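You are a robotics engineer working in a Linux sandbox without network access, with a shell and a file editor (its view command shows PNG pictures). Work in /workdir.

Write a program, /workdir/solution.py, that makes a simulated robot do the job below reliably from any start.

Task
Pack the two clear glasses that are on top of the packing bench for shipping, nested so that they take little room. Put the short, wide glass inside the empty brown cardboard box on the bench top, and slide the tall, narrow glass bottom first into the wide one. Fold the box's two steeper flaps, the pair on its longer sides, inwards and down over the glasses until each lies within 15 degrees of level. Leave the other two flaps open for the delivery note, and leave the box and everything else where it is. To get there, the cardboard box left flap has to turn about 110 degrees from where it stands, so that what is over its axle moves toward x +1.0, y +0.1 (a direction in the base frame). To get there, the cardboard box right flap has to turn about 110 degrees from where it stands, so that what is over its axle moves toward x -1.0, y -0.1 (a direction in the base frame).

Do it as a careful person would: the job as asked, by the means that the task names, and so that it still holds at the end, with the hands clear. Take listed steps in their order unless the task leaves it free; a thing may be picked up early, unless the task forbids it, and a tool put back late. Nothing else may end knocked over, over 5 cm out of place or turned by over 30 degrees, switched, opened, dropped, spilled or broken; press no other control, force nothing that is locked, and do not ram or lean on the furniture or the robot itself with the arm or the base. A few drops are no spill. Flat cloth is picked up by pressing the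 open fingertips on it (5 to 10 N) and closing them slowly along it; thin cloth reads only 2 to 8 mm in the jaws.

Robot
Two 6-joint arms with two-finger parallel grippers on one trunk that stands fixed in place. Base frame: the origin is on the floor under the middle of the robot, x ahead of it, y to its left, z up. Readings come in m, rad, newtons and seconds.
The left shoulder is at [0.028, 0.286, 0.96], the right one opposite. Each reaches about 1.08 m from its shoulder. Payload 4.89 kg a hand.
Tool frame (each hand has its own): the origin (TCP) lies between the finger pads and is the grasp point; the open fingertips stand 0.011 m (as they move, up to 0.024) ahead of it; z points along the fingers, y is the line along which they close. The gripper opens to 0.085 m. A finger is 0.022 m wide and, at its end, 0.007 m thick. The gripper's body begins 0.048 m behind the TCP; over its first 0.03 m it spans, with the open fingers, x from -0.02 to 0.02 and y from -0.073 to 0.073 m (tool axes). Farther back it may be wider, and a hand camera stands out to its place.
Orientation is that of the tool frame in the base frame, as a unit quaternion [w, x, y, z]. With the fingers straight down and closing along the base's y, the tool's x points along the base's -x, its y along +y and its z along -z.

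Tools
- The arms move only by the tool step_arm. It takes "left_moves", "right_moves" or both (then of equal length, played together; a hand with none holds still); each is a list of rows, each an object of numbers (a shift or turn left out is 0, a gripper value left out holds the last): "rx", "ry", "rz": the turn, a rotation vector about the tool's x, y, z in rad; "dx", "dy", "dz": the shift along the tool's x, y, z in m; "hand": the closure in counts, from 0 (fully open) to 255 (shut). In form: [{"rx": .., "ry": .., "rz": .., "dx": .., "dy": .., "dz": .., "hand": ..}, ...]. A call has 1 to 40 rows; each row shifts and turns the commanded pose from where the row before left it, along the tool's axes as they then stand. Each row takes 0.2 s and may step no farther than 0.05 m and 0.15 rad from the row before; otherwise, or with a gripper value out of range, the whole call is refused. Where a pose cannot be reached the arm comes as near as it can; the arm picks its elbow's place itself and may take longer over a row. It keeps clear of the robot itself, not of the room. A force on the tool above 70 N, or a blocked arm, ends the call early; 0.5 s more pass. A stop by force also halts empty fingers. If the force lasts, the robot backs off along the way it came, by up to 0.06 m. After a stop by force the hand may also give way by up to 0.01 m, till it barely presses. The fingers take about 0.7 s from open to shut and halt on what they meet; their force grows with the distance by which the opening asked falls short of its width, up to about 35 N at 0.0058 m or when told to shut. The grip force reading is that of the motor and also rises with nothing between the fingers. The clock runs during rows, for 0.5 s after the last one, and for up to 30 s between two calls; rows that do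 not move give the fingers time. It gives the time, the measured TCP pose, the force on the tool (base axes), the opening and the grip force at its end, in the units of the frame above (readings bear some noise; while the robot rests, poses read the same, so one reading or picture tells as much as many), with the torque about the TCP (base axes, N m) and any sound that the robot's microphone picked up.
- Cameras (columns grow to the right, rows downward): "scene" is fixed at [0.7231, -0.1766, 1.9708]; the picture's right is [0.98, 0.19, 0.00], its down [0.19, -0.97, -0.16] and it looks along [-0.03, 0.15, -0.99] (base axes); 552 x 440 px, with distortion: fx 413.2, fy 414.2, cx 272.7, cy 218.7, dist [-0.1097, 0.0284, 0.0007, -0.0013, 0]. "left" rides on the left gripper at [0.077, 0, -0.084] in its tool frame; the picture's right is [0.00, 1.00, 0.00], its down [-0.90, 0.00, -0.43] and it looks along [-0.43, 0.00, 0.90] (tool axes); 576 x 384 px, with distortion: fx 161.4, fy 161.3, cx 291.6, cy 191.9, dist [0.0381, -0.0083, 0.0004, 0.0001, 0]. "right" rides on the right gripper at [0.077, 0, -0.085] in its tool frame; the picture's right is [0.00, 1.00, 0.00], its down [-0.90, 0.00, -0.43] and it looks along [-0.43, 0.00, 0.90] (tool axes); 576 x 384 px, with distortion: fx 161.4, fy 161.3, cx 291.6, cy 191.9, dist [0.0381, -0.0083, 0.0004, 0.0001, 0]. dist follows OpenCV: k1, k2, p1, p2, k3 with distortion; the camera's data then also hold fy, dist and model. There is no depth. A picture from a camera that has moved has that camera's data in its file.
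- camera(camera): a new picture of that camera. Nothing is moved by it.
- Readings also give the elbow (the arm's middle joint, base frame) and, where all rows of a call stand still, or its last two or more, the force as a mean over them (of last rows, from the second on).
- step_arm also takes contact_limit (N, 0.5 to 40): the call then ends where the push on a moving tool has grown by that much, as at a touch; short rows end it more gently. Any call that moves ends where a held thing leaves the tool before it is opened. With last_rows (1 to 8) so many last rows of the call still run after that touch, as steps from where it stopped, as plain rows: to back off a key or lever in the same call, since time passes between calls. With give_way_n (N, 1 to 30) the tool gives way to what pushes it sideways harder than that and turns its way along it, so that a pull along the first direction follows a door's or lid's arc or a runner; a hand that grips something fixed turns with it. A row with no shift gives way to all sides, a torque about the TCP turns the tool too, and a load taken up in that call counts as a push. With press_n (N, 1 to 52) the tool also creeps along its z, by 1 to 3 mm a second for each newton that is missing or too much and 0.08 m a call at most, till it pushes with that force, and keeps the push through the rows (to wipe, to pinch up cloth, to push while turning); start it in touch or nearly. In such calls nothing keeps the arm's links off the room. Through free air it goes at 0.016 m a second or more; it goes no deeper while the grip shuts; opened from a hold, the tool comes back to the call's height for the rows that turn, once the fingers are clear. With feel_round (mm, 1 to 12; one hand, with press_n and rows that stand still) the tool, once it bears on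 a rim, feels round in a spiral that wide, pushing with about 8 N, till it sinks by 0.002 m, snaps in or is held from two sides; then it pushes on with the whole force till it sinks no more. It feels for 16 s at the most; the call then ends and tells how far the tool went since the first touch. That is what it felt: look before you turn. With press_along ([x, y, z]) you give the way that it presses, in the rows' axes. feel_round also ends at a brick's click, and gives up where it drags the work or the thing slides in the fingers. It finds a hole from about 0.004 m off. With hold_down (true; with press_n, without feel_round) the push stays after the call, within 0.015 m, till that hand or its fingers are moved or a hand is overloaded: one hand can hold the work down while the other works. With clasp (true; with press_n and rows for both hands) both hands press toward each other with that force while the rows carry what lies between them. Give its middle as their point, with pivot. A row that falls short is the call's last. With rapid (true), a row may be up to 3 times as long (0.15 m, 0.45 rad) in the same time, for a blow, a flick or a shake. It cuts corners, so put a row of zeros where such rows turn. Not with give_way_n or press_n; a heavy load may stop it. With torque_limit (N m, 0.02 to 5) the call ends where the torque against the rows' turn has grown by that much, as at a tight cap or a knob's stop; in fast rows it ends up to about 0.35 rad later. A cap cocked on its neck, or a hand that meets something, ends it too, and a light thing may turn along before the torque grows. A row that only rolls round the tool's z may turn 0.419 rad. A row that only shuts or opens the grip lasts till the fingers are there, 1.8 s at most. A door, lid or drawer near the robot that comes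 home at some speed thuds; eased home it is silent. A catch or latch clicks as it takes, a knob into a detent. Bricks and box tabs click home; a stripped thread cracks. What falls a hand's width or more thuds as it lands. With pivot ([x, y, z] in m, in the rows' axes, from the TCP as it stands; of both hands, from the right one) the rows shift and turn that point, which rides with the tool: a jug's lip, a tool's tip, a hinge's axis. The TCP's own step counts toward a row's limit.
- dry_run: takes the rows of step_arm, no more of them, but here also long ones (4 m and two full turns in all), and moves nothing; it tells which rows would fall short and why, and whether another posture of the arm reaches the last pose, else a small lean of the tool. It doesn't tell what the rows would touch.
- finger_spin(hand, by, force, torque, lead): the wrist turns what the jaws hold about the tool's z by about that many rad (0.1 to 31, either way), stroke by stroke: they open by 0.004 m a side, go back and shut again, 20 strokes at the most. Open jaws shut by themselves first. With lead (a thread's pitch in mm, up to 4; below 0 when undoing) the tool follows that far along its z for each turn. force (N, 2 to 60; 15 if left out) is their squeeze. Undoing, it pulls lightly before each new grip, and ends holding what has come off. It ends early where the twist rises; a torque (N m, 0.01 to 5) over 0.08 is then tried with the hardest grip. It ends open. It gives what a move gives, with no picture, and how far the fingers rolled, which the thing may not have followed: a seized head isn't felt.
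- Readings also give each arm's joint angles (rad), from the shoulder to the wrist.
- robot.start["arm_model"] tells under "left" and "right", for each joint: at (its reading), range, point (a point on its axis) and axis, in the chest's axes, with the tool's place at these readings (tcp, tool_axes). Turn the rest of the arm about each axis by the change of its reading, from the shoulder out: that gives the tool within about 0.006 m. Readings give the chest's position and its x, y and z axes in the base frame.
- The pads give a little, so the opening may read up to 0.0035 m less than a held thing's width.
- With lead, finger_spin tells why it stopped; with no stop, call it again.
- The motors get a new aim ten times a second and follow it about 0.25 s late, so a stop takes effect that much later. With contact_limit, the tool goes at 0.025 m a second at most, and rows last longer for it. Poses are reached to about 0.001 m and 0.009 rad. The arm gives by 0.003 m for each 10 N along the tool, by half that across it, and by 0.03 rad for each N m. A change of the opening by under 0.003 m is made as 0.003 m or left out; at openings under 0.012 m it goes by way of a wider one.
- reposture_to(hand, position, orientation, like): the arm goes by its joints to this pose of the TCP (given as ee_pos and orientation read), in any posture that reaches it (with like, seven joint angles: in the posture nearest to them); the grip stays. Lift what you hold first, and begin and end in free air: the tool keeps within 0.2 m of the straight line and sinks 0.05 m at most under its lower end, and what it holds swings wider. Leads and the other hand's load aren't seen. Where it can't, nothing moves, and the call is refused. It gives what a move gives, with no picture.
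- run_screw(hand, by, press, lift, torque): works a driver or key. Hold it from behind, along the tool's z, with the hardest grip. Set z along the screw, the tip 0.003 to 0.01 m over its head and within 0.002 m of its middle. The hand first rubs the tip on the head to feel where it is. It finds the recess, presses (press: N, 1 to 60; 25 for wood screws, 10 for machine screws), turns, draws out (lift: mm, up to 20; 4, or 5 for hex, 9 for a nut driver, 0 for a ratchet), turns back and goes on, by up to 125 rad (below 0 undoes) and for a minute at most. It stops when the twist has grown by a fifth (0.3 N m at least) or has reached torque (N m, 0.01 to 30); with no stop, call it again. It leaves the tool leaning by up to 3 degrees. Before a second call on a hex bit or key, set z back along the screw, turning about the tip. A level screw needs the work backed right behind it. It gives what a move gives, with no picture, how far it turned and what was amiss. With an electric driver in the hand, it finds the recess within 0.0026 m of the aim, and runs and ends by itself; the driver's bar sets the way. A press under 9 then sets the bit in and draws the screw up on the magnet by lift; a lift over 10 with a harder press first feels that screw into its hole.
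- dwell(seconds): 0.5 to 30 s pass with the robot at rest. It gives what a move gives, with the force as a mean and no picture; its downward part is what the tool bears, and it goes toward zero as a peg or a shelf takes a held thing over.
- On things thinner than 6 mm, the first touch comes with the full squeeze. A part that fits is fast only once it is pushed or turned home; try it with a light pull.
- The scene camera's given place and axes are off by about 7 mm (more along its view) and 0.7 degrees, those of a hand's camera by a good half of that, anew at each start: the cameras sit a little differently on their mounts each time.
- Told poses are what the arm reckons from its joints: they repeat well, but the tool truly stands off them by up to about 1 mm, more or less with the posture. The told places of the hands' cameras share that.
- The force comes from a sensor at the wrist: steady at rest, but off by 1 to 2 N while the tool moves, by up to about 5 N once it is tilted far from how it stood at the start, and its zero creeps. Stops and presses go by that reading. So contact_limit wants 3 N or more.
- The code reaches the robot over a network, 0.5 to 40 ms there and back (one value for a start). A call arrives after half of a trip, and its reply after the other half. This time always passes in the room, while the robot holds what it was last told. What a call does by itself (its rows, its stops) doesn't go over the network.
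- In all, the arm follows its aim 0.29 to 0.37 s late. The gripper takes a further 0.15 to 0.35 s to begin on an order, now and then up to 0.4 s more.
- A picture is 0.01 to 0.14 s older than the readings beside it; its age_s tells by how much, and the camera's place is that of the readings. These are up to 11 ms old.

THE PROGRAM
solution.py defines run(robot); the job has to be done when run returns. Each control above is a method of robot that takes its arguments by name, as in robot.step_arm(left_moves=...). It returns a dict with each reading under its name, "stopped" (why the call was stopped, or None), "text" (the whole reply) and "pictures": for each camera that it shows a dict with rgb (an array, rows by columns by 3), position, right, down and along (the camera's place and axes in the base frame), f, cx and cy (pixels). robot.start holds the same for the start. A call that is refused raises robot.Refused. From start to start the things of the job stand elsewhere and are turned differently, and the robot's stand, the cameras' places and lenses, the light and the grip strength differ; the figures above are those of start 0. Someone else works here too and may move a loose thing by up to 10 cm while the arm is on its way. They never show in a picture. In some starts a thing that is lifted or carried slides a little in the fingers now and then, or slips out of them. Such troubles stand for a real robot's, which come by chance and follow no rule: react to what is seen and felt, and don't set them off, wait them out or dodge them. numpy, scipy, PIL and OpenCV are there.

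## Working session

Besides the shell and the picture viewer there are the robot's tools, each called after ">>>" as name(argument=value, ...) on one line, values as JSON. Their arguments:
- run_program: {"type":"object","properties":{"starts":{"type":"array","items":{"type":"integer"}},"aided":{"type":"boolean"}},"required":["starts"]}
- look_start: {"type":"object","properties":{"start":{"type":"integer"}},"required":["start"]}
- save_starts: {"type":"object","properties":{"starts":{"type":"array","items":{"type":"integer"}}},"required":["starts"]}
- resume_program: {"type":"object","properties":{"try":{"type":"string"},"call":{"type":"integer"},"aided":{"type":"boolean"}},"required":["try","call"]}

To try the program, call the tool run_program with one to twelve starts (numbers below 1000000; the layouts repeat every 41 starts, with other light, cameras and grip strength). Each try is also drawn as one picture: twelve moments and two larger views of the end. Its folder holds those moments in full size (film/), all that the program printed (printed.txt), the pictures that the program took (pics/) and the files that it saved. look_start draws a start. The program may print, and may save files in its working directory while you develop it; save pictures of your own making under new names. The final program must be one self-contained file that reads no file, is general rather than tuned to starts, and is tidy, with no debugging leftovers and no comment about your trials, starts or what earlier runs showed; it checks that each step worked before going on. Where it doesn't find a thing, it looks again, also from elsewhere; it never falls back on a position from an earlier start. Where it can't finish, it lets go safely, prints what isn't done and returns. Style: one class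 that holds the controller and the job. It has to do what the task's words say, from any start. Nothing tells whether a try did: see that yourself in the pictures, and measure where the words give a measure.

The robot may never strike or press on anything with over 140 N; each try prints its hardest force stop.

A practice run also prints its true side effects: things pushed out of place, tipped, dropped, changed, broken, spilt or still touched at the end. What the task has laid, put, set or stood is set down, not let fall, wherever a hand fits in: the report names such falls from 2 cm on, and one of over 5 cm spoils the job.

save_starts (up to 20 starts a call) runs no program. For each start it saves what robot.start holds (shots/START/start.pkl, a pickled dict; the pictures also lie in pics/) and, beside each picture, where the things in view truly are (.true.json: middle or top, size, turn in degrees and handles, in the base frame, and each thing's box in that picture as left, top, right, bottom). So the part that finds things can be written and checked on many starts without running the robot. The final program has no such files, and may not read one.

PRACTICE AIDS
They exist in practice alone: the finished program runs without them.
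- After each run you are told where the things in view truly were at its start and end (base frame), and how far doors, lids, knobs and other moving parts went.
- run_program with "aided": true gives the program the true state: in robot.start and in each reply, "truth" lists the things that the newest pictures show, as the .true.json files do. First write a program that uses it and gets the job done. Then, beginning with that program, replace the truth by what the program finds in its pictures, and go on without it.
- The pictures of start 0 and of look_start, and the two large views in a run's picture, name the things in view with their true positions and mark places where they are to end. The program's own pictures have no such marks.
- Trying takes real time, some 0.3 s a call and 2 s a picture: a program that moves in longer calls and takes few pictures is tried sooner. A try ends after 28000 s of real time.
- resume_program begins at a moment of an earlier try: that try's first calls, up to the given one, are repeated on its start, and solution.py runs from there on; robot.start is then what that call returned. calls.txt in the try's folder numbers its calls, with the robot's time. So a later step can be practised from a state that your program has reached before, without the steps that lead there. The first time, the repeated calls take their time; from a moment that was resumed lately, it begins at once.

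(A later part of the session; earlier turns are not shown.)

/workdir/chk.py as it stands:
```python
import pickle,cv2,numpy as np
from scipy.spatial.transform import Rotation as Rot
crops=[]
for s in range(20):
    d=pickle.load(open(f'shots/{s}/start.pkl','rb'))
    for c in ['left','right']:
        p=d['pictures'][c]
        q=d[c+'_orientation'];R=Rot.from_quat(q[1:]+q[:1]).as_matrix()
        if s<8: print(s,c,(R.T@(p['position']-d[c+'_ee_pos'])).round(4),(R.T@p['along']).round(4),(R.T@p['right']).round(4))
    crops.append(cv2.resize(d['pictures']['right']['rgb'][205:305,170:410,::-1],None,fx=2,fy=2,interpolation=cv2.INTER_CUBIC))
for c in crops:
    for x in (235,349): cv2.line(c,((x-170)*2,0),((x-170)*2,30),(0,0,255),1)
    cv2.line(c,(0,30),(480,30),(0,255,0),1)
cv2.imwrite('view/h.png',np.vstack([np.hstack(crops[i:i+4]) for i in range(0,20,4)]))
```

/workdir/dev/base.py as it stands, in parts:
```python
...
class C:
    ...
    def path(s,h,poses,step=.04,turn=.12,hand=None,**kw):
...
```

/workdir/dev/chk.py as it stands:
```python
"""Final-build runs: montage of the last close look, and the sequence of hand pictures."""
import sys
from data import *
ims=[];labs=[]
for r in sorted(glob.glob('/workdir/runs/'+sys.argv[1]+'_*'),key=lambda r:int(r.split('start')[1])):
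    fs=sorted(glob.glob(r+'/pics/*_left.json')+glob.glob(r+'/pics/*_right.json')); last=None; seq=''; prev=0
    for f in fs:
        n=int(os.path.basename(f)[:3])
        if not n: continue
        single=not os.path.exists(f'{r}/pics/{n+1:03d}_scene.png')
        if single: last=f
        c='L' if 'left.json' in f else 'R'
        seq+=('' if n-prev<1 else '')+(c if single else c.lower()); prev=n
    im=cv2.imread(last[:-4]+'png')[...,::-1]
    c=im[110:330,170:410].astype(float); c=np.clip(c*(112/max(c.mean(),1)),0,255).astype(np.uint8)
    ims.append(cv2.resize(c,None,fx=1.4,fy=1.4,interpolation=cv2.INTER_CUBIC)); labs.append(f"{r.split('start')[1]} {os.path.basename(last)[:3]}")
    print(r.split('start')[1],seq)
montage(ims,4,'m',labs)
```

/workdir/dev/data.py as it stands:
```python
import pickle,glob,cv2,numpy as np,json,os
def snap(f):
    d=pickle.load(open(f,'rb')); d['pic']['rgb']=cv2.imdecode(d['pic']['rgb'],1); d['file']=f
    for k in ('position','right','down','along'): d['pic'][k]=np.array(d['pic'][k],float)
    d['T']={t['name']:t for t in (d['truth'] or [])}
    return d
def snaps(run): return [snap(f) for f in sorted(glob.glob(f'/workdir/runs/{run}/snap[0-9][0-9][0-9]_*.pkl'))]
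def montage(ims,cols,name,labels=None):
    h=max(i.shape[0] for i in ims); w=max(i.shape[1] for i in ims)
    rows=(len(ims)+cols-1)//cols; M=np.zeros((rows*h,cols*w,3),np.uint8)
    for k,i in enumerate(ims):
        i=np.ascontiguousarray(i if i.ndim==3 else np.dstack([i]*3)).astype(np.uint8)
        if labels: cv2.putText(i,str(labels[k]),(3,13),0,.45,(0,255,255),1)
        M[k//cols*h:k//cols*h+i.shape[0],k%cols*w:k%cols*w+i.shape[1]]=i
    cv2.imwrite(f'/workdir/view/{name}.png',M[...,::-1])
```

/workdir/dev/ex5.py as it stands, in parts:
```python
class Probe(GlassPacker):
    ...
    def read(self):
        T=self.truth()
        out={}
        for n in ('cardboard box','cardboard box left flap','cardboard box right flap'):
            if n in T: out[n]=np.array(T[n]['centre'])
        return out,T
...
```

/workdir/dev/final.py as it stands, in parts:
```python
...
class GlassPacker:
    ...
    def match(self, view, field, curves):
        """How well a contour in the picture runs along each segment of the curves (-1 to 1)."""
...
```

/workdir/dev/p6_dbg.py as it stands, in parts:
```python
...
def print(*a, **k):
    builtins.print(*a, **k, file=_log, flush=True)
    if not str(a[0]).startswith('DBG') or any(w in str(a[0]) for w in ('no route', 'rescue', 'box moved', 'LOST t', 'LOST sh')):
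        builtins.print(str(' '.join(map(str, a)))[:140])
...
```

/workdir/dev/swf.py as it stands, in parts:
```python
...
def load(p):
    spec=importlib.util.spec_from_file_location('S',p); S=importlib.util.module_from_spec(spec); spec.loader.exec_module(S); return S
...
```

View /workdir/view/m.png

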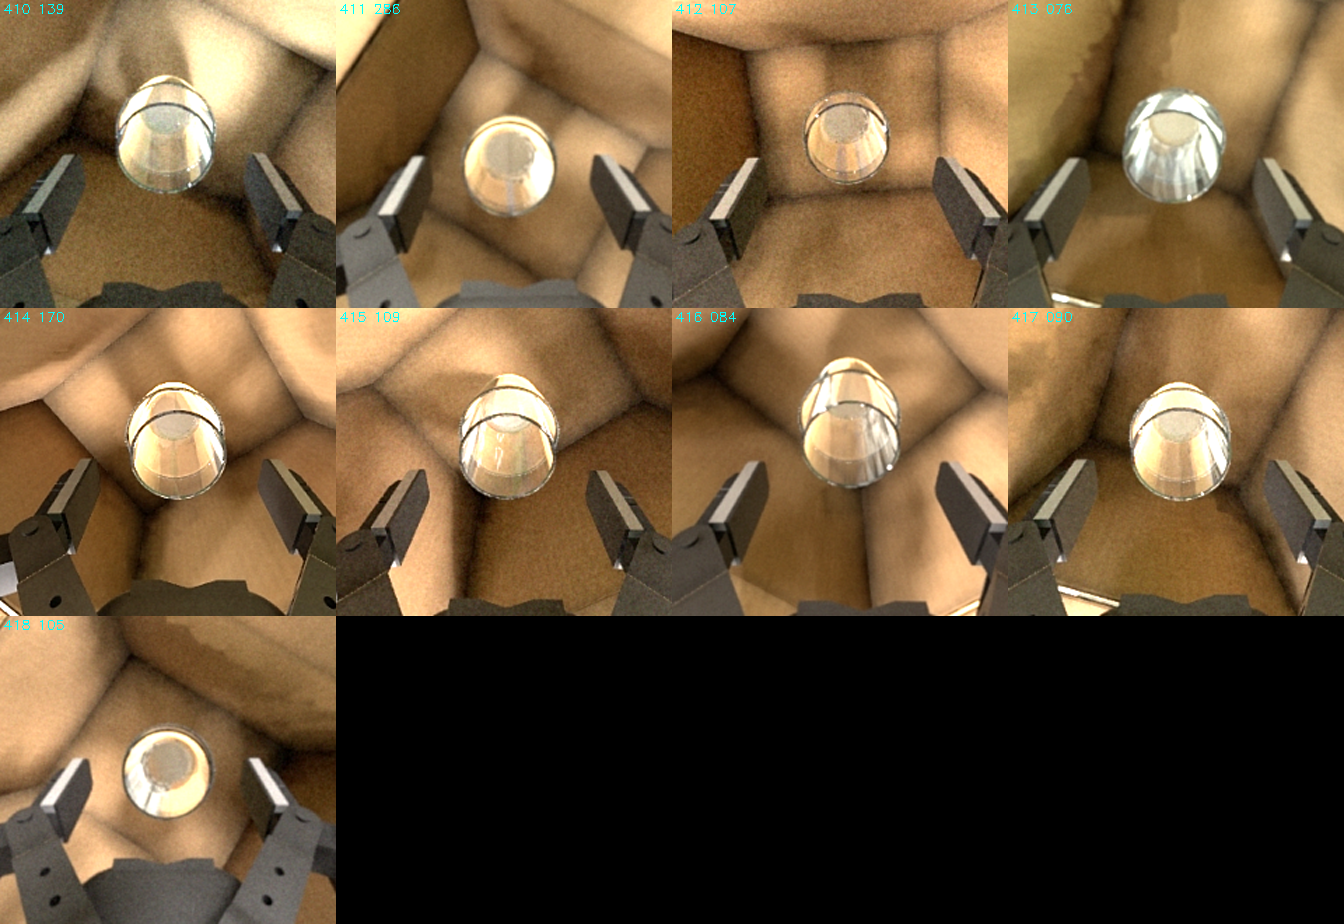

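```bash
cd /workdir; md5sum solution.py dev/safe.py
```

```text
7bdc0d1e2ad63c9905d7eed8eea04621  solution.py
7bdc0d1e2ad63c9905d7eed8eea04621  dev/safe.py
```

>>> run_program(starts=[419,420,421,422,423,424,425,426])

```text
start 419: the program ran to its end; ended at 208 s after 112 calls; force stops 0; side effects: none; picture: runs/048_start419/film.png
truly, at the start (base frame, m): tea glass middle [0.833, -0.321, 0.866], turned -72.0 degrees; cardboard box middle [0.822, 0.092, 0.906], turned 13.0 degrees; drinking glass middle [0.709, -0.212, 0.879], turned 124.0 degrees; cardboard box left flap middle [0.697, 0.064, 1.048], turned to 25.0 degrees (shut -90.0, open 60.0); cardboard box right flap middle [0.947, 0.12, 1.048], turned to 25.0 degrees (shut -90.0, open 60.0); cardboard box back flap middle [0.784, 0.262, 1.027], turned to 60.0 degrees (shut -90.0, open 60.0)
truly, at the end (base frame, m): cardboard box middle [0.822, 0.092, 0.906], turned 13.0 degrees; cardboard box left flap middle [0.782, 0.083, 0.993], turned to -89.3 degrees (shut -90.0, open 60.0); cardboard box right flap middle [0.862, 0.101, 0.996], turned to -86.9 degrees (shut -90.0, open 60.0)
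truly, parts that move: cardboard box left flap turns from -90 (shut) to 60 (open) degrees: 25 at the start, -89.3 to 25.1 on the way, -89.3 at the end; cardboard box right flap turns from -90 (shut) to 60 (open) degrees: 25 at the start, -86.9 to 25.1 on the way, -86.9 at the end; cardboard box back flap turns from -90 (shut) to 60 (open) degrees: 60 at the start, 60 to 60 on the way, 60 at the end; cardboard box front flap turns from -90 (shut) to 60 (open) degrees: 60 at the start, 60 to 60 on the way, 60 at the end; hire remotes drawer slides from 0 (shut) to 312 (open) mm: 0 at the start, 0 to 0 on the way, 0 at the end; brackets drawer slides from 0 (shut) to 312 (open) mm: 0 at the start, 0 to 0 on the way, 0 at the end; bag sealer arm turns from 36 (shut) to 0 (open) degrees: 36 at the start, 36 to 36 on the way, 36 at the end
Done: the glasses are nested in the box and both steep flaps lie level.

start 420: the program ran to its end; ended at 167 s after 96 calls; force stops 0; side effects: none; picture: runs/048_start420/film.png
truly, at the start (base frame, m): tea glass middle [0.721, -0.391, 0.866], turned -75.0 degrees; cardboard box middle [0.775, 0.163, 0.906], turned 116.0 degrees; drinking glass middle [0.9, -0.201, 0.879], turned 24.0 degrees; cardboard box left flap middle [0.831, 0.048, 1.048], turned to 25.0 degrees (shut -90.0, open 60.0); cardboard box right flap middle [0.719, 0.278, 1.048], turned to 25.0 degrees (shut -90.0, open 60.0); cardboard box back flap middle [0.619, 0.086, 1.027], turned to 60.0 degrees (shut -90.0, open 60.0)
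truly, at the end (base frame, m): tea glass middle [0.736, 0.171, 0.872], turned -6.0 degrees; cardboard box middle [0.775, 0.163, 0.906], turned 116.0 degrees; cardboard box left flap middle [0.793, 0.126, 0.995], turned to -87.9 degrees (shut -90.0, open 60.0); cardboard box right flap middle [0.757, 0.2, 0.993], turned to -90.0 degrees (shut -90.0, open 60.0)
truly, parts that move: cardboard box left flap turns from -90 (shut) to 60 (open) degrees: 25 at the start, -87.9 to 25.1 on the way, -87.9 at the end; cardboard box right flap turns from -90 (shut) to 60 (open) degrees: 25 at the start, -90 to 25.1 on the way, -90 at the end; cardboard box back flap turns from -90 (shut) to 60 (open) degrees: 60 at the start, 60 to 60 on the way, 60 at the end; cardboard box front flap turns from -90 (shut) to 60 (open) degrees: 60 at the start, 60 to 60 on the way, 60 at the end; hire remotes drawer slides from 0 (shut) to 312 (open) mm: 0 at the start, 0 to 0 on the way, 0 at the end; brackets drawer slides from 0 (shut) to 312 (open) mm: 0 at the start, 0 to 0 on the way, 0 at the end
Done: the glasses are nested in the box and both steep flaps lie level.

start 421: the program ran to its end; ended at 153 s after 87 calls; force stops 0; side effects: none; picture: runs/048_start421/film.png
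truly, at the start (base frame, m): tea glass middle [0.937, -0.337, 0.866], turned 127.0 degrees; cardboard box middle [0.855, 0.065, 0.906], turned -74.0 degrees; drinking glass middle [0.714, -0.347, 0.879], turned -103.0 degrees; cardboard box left flap middle [0.82, 0.188, 1.048], turned to 25.0 degrees (shut -90.0, open 60.0); cardboard box right flap middle [0.89, -0.058, 1.048], turned to 25.0 degrees (shut -90.0, open 60.0); cardboard box front flap middle [0.687, 0.017, 1.027], turned to 60.0 degrees (shut -90.0, open 60.0)
truly, at the end (base frame, m): tea glass middle [0.821, 0.07, 0.872], turned 40.0 degrees; cardboard box middle [0.855, 0.065, 0.906], turned -74.0 degrees; drinking glass middle [0.819, 0.07, 0.897], turned 141.0 degrees; cardboard box left flap middle [0.844, 0.104, 0.993], turned to -90.0 degrees (shut -90.0, open 60.0); cardboard box right flap middle [0.866, 0.026, 0.995], turned to -87.9 degrees (shut -90.0, open 60.0)
truly, parts that move: cardboard box left flap turns from -90 (shut) to 60 (open) degrees: 25 at the start, -90 to 25.1 on the way, -90 at the end; cardboard box right flap turns from -90 (shut) to 60 (open) degrees: 25 at the start, -87.9 to 25.1 on the way, -87.9 at the end; cardboard box front flap turns from -90 (shut) to 60 (open) degrees: 60 at the start, 60 to 60 on the way, 60 at the end; cardboard box back flap turns from -90 (shut) to 60 (open) degrees: 60 at the start, 60 to 60 on the way, 60 at the end; hire remotes drawer slides from 0 (shut) to 312 (open) mm: 0 at the start, 0 to 0 on the way, 0 at the end; brackets drawer slides from 0 (shut) to 312 (open) mm: 0 at the start, 0 to 0 on the way, 0 at the end
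Done: the glasses are nested in the box and both steep flaps lie level.

start 422: the program ran to its end; ended at 158 s after 87 calls; force stops 0; side effects: none; picture: runs/048_start422/film.png
truly, at the start (base frame, m): tea glass middle [0.951, -0.29, 0.866], turned 85.0 degrees; cardboard box middle [0.775, 0.139, 0.906], turned 136.0 degrees; drinking glass middle [0.667, -0.303, 0.879], turned -69.0 degrees; cardboard box left flap middle [0.867, 0.051, 1.048], turned to 25.0 degrees (shut -90.0, open 60.0); cardboard box right flap middle [0.683, 0.227, 1.048], turned to 25.0 degrees (shut -90.0, open 60.0); cardboard box back flap middle [0.655, 0.013, 1.027], turned to 60.0 degrees (shut -90.0, open 60.0)
truly, at the end (base frame, m): tea glass middle [0.758, 0.136, 0.872], turned -155.0 degrees; cardboard box middle [0.775, 0.139, 0.906], turned 136.0 degrees; drinking glass middle [0.758, 0.136, 0.897], turned -128.0 degrees; cardboard box left flap middle [0.805, 0.111, 0.995], turned to -87.5 degrees (shut -90.0, open 60.0); cardboard box right flap middle [0.745, 0.167, 0.993], turned to -89.7 degrees (shut -90.0, open 60.0)
truly, parts that move: cardboard box left flap turns from -90 (shut) to 60 (open) degrees: 25 at the start, -87.5 to 25.1 on the way, -87.5 at the end; cardboard box right flap turns from -90 (shut) to 60 (open) degrees: 25 at the start, -89.7 to 25.1 on the way, -89.7 at the end; cardboard box back flap turns from -90 (shut) to 60 (open) degrees: 60 at the start, 60 to 60 on the way, 60 at the end; cardboard box front flap turns from -90 (shut) to 60 (open) degrees: 60 at the start, 60 to 60 on the way, 60 at the end; hire remotes drawer slides from 0 (shut) to 312 (open) mm: 0 at the start, 0 to 0 on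 the way, 0 at the end; brackets drawer slides from 0 (shut) to 312 (open) mm: 0 at the start, 0 to 0 on the way, 0 at the end
Done: the glasses are nested in the box and both steep flaps lie level.

start 423: the program ran to its end; ended at 272 s after 154 calls; force stops 0; side effects: none; picture: runs/048_start423/film.png
truly, at the start (base frame, m): tea glass middle [0.915, -0.114, 0.866], turned 138.0 degrees; cardboard box middle [0.82, 0.189, 0.906], turned -139.0 degrees; drinking glass middle [0.95, -0.381, 0.879], turned 151.0 degrees; cardboard box left flap middle [0.916, 0.273, 1.048], turned to 25.0 degrees (shut -90.0, open 60.0); cardboard box right flap middle [0.724, 0.105, 1.048], turned to 25.0 degrees (shut -90.0, open 60.0)
truly, at the end (base frame, m): cardboard box middle [0.82, 0.189, 0.906], turned -139.0 degrees; cardboard box left flap middle [0.851, 0.216, 0.996], turned to -86.6 degrees (shut -90.0, open 60.0); cardboard box right flap middle [0.789, 0.162, 0.993], turned to -89.1 degrees (shut -90.0, open 60.0)
truly, parts that move: cardboard box left flap turns from -90 (shut) to 60 (open) degrees: 25 at the start, -86.6 to 25.1 on the way, -86.6 at the end; cardboard box right flap turns from -90 (shut) to 60 (open) degrees: 25 at the start, -89.1 to 25.1 on the way, -89.1 at the end; cardboard box back flap turns from -90 (shut) to 60 (open) degrees: 60 at the start, 60 to 60 on the way, 60 at the end; cardboard box front flap turns from -90 (shut) to 60 (open) degrees: 60 at the start, 60 to 60 on the way, 60 at the end; brackets drawer slides from 0 (shut) to 312 (open) mm: 0 at the start, 0 to 0 on the way, 0 at the end; hire remotes drawer slides from 0 (shut) to 312 (open) mm: 0 at the start, 0 to 0 on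 the way, 0 at the end; bag sealer arm turns from 36 (shut) to 0 (open) degrees: 36 at the start, 36 to 36 on the way, 36 at the end
Done: the glasses are nested in the box and both steep flaps lie level.

start 424: the program ran to its end; ended at 148 s after 77 calls; force stops 0; side effects: none; picture: runs/048_start424/film.png
truly, at the start (base frame, m): tea glass middle [0.936, -0.234, 0.866], turned 22.0 degrees; cardboard box middle [0.818, 0.105, 0.906], turned -50.0 degrees; drinking glass middle [0.785, -0.16, 0.879], turned 151.0 degrees; cardboard box left flap middle [0.737, 0.203, 1.048], turned to 25.0 degrees (shut -90.0, open 60.0); cardboard box right flap middle [0.899, 0.007, 1.048], turned to 25.0 degrees (shut -90.0, open 60.0); cardboard box front flap middle [0.684, -0.006, 1.027], turned to 60.0 degrees (shut -90.0, open 60.0)
truly, at the end (base frame, m): cardboard box middle [0.818, 0.105, 0.906], turned -50.0 degrees; cardboard box left flap middle [0.792, 0.137, 0.993], turned to -90.0 degrees (shut -90.0, open 60.0); cardboard box right flap middle [0.844, 0.073, 0.995], turned to -87.9 degrees (shut -90.0, open 60.0)
truly, parts that move: cardboard box left flap turns from -90 (shut) to 60 (open) degrees: 25 at the start, -90 to 25.1 on the way, -90 at the end; cardboard box right flap turns from -90 (shut) to 60 (open) degrees: 25 at the start, -87.9 to 25.1 on the way, -87.9 at the end; cardboard box front flap turns from -90 (shut) to 60 (open) degrees: 60 at the start, 60 to 60 on the way, 60 at the end; hire remotes drawer slides from 0 (shut) to 312 (open) mm: 0 at the start, 0 to 0 on the way, 0 at the end; brackets drawer slides from 0 (shut) to 312 (open) mm: 0 at the start, 0 to 0 on the way, 0 at the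 end; cardboard box back flap turns from -90 (shut) to 60 (open) degrees: 60 at the start, 60 to 60 on the way, 60 at the end
Done: the glasses are nested in the box and both steep flaps lie level.

start 425: the program ran to its end; ended at 136 s after 77 calls; force stops 0; side effects: none; picture: runs/048_start425/film.png
truly, at the start (base frame, m): tea glass middle [0.945, -0.105, 0.866], turned 174.0 degrees; cardboard box middle [0.88, 0.127, 0.906], turned -62.0 degrees; drinking glass middle [0.844, -0.152, 0.879], turned 80.0 degrees; cardboard box left flap middle [0.82, 0.24, 1.048], turned to 25.0 degrees (shut -90.0, open 60.0); cardboard box right flap middle [0.94, 0.014, 1.048], turned to 25.0 degrees (shut -90.0, open 60.0)
truly, at the end (base frame, m): cardboard box middle [0.88, 0.127, 0.906], turned -62.0 degrees; drinking glass middle [0.848, 0.103, 0.897], turned 89.0 degrees; cardboard box left flap middle [0.861, 0.163, 0.993], turned to -90.0 degrees (shut -90.0, open 60.0); cardboard box right flap middle [0.899, 0.091, 0.995], turned to -87.9 degrees (shut -90.0, open 60.0)
truly, parts that move: cardboard box left flap turns from -90 (shut) to 60 (open) degrees: 25 at the start, -90 to 25.1 on the way, -90 at the end; cardboard box right flap turns from -90 (shut) to 60 (open) degrees: 25 at the start, -87.9 to 25.1 on the way, -87.9 at the end; cardboard box front flap turns from -90 (shut) to 60 (open) degrees: 60 at the start, 60 to 60 on the way, 60 at the end; cardboard box back flap turns from -90 (shut) to 60 (open) degrees: 60 at the start, 60 to 60 on the way, 60 at the end; brackets drawer slides from 0 (shut) to 312 (open) mm: 0 at the start, 0 to 0 on the way, 0 at the end; bag sealer arm turns from 36 (shut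) to 0 (open) degrees: 36 at the start, 36 to 36 on the way, 36 at the end; hire remotes drawer slides from 0 (shut) to 312 (open) mm: 0 at the start, 0 to 0 on the way, 0 at the end
Done: the glasses are nested in the box and both steep flaps lie level.

start 426: the program ran to its end; ended at 139 s after 78 calls; force stops 0; side effects: none; picture: runs/048_start426/film.png
truly, at the start (base frame, m): tea glass middle [0.984, -0.256, 0.866], turned 8.0 degrees; cardboard box middle [0.829, 0.085, 0.906], turned 107.0 degrees; drinking glass middle [0.771, -0.296, 0.879], turned 126.0 degrees; cardboard box left flap middle [0.866, -0.037, 1.048], turned to 25.0 degrees (shut -90.0, open 60.0); cardboard box right flap middle [0.792, 0.207, 1.048], turned to 25.0 degrees (shut -90.0, open 60.0); cardboard box back flap middle [0.662, 0.035, 1.027], turned to 60.0 degrees (shut -90.0, open 60.0)
truly, at the end (base frame, m): tea glass middle [0.803, 0.094, 0.872], turned -52.0 degrees; cardboard box middle [0.829, 0.085, 0.906], turned 107.0 degrees; drinking glass middle [0.802, 0.092, 0.897], turned 21.0 degrees; cardboard box left flap middle [0.841, 0.046, 0.995], turned to -87.9 degrees (shut -90.0, open 60.0); cardboard box right flap middle [0.817, 0.124, 0.993], turned to -90.0 degrees (shut -90.0, open 60.0)
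truly, parts that move: cardboard box left flap turns from -90 (shut) to 60 (open) degrees: 25 at the start, -87.9 to 25.1 on the way, -87.9 at the end; cardboard box right flap turns from -90 (shut) to 60 (open) degrees: 25 at the start, -90 to 25 on the way, -90 at the end; cardboard box back flap turns from -90 (shut) to 60 (open) degrees: 60 at the start, 60 to 60 on the way, 60 at the end; cardboard box front flap turns from -90 (shut) to 60 (open) degrees: 60 at the start, 60 to 60 on the way, 60 at the end; hire remotes drawer slides from 0 (shut) to 312 (open) mm: 0 at the start, 0 to 0 on the way, 0 at the end; brackets drawer slides from 0 (shut) to 312 (open) mm: 0 at the start, 0 to 0 on the way, 0 at the end
Done: the glasses are nested in the box and both steep flaps lie level.
```

```bash
cd /workdir/dev; python3 chk.py 048; python3 - <<'EOF'
from data import *
r='/workdir/runs/047_start418/'
ims=[];labs=[]
sc=sorted(glob.glob(r+'pics/*_scene.json'))
after=[f for f in sc if int(os.path.basename(f)[:3])>105][0]
before=[f for f in sc if int(os.path.basename(f)[:3])<105][-3]
for f in (before,after):
    p=json.load(open(f)); d=np.array([.83,.11,.92])-p['position']; z=d@p['along']
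    x,y=int(p['cx']+p['f']*(d@p['right'])/z),int(p['cy']+p['f']*(d@p['down'])/z)
    c=cv2.imread(f[:-4]+'png')[...,::-1][y-38:y+39,x-42:x+42].astype(float)
    ims.append(np.clip(cv2.resize(c*120/c.mean(),None,fx=4,fy=4,interpolation=cv2.INTER_CUBIC),0,255)); labs.append('418 '+os.path.basename(f)[:9])
top=cv2.imread('/workdir/view/m.png'); montage(ims,4,'m2',labs); low=cv2.imread('/workdir/view/m2.png')
cv2.imwrite('/workdir/view/m.png',np.vstack([top,low]))
EOF
```

```text
419 RrRRrrRlLLllLlLLlllLllll
420 RrRRRRRRrrRrRRrrrRrrrr
421 RrRRrrrRrRRrrrRrrrr
422 RrRRrrRRrrRrRRrrRrrrr
423 RRrRRrrRlLLLLLLlllLrRRrrRlLLllLllll
424 RrRRrrRrRRrrRrrrr
425 RrRRrrRrRRrrRrrrr
426 RrRRrrRrRRrrRrrrr
```

View /workdir/view/m.png

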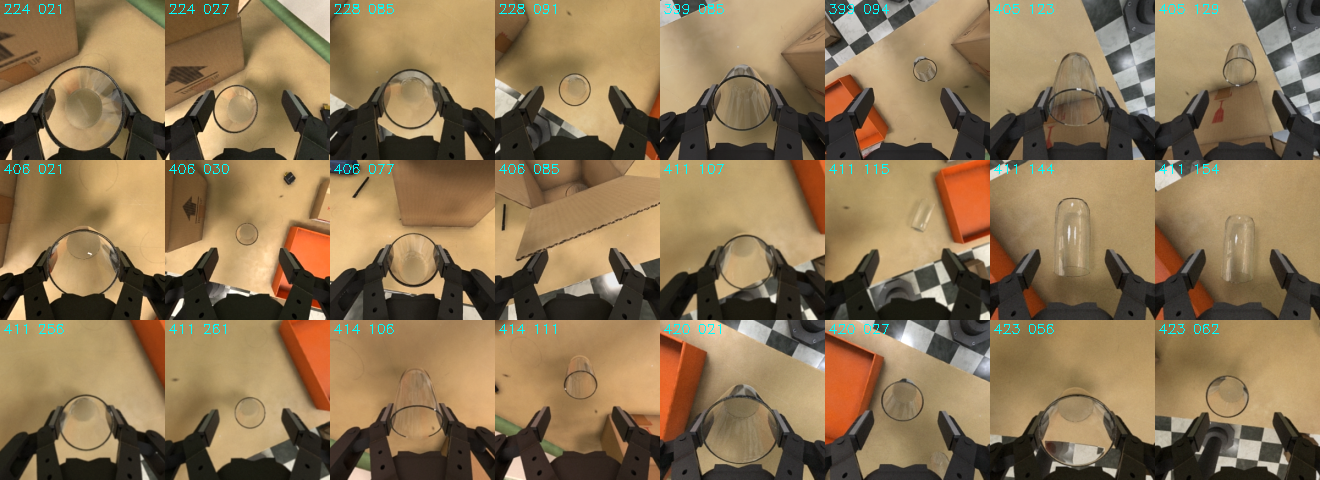

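```bash
cd /workdir/dev; python3 - <<'EOF'
from data import *
import re
ims=[];labs=[]
for r in sorted(glob.glob('/workdir/runs/04[3478]_*')):
    C=[l.split() for l in open(r+'/calls.txt') if re.match(r'\d+ ',l)]
    s=''.join(c[3][0] for c in C)
    pics=[f for f in sorted(glob.glob(r+'/pics/*.png')) if '/000_' not in f]
    assert len(pics)==s.count('c'),(r,len(pics),s.count('c'))
    odd=[m for m in re.finditer('dss(?=c[^c])|dss(?=cc)',s) if not s[:m.start()].endswith('ccdss') and 'scene' not in pics[s[:m.end()].count('c')] and not (s[m.end():m.end()+2]=='cc' and 'scene' in pics[s[:m.end()].count('c')+1])]
    for m in odd:
        k=s[:m.end()].count('c'); prev=[f for f in pics[:k] if 'scene' not in f][-1]
        print(r[-3:],s[max(0,m.start()-9):m.start()],os.path.basename(prev),os.path.basename(pics[k]))
        for f in (prev,pics[k]):
            i=cv2.resize(cv2.imread(f)[...,::-1][60:350,140:440],None,fx=.55,fy=.55,interpolation=cv2.INTER_AREA)
            ims.append(np.clip(i*(112/i.mean()),0,255)); labs.append(r[-3:]+' '+os.path.basename(f)[:3])
montage(ims,8,'m',labs)
EOF
cat /workdir/runs/04[3478]_*/printed.txt | sort | uniq -c
```

```text
224 cscsssdcs 021_right.png 027_right.png
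228 cscsssdcs 085_left.png 091_left.png
399 csssdcsds 085_right.png 094_right.png
405 cscsssdcs 123_left.png 129_left.png
406 csssdcsds 021_right.png 030_right.png
406 csssdcsds 077_right.png 085_right.png
411 csssdcsds 107_left.png 115_left.png
411 csscsssds 144_right.png 154_right.png
411 cscsssdcs 256_left.png 261_left.png
414 cscsssdcs 106_right.png 111_right.png
420 cscsssdcs 021_right.png 027_right.png
423 cscsssdcs 056_left.png 062_left.png
     40 Done: the glasses are nested in the box and both steep flaps lie level.
      1 Stopped because the tall narrow glass has fallen where no hand can take it. Not done: packing the glasses, folding the near flap, folding the far flap, moving the hands clear.
```

View /workdir/view/m.png

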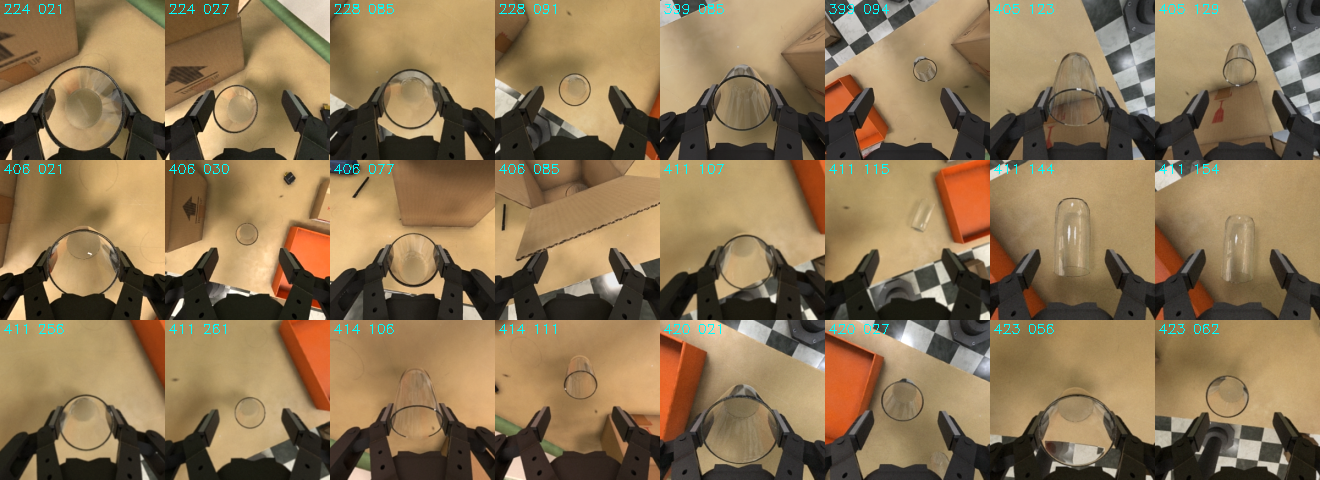

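```bash
cd /workdir && md5sum solution.py dev/safe.py dev/final_v043.py && python3 -c "import ast;t=ast.parse(open('solution.py').read());print([type(n).__name__+':'+n.name for n in t.body if isinstance(n,(ast.ClassDef,))], 'run' in [n.name for n in t.body if isinstance(n,ast.FunctionDef)])" && wc -l solution.py && grep -nE "truth|open\(|imwrite|pickle|np\.load" solution.py
```

```text
7bdc0d1e2ad63c9905d7eed8eea04621  solution.py
7bdc0d1e2ad63c9905d7eed8eea04621  dev/safe.py
7bdc0d1e2ad63c9905d7eed8eea04621  dev/final_v043.py
['ClassDef:GlassPacker'] True
1383 solution.py
```

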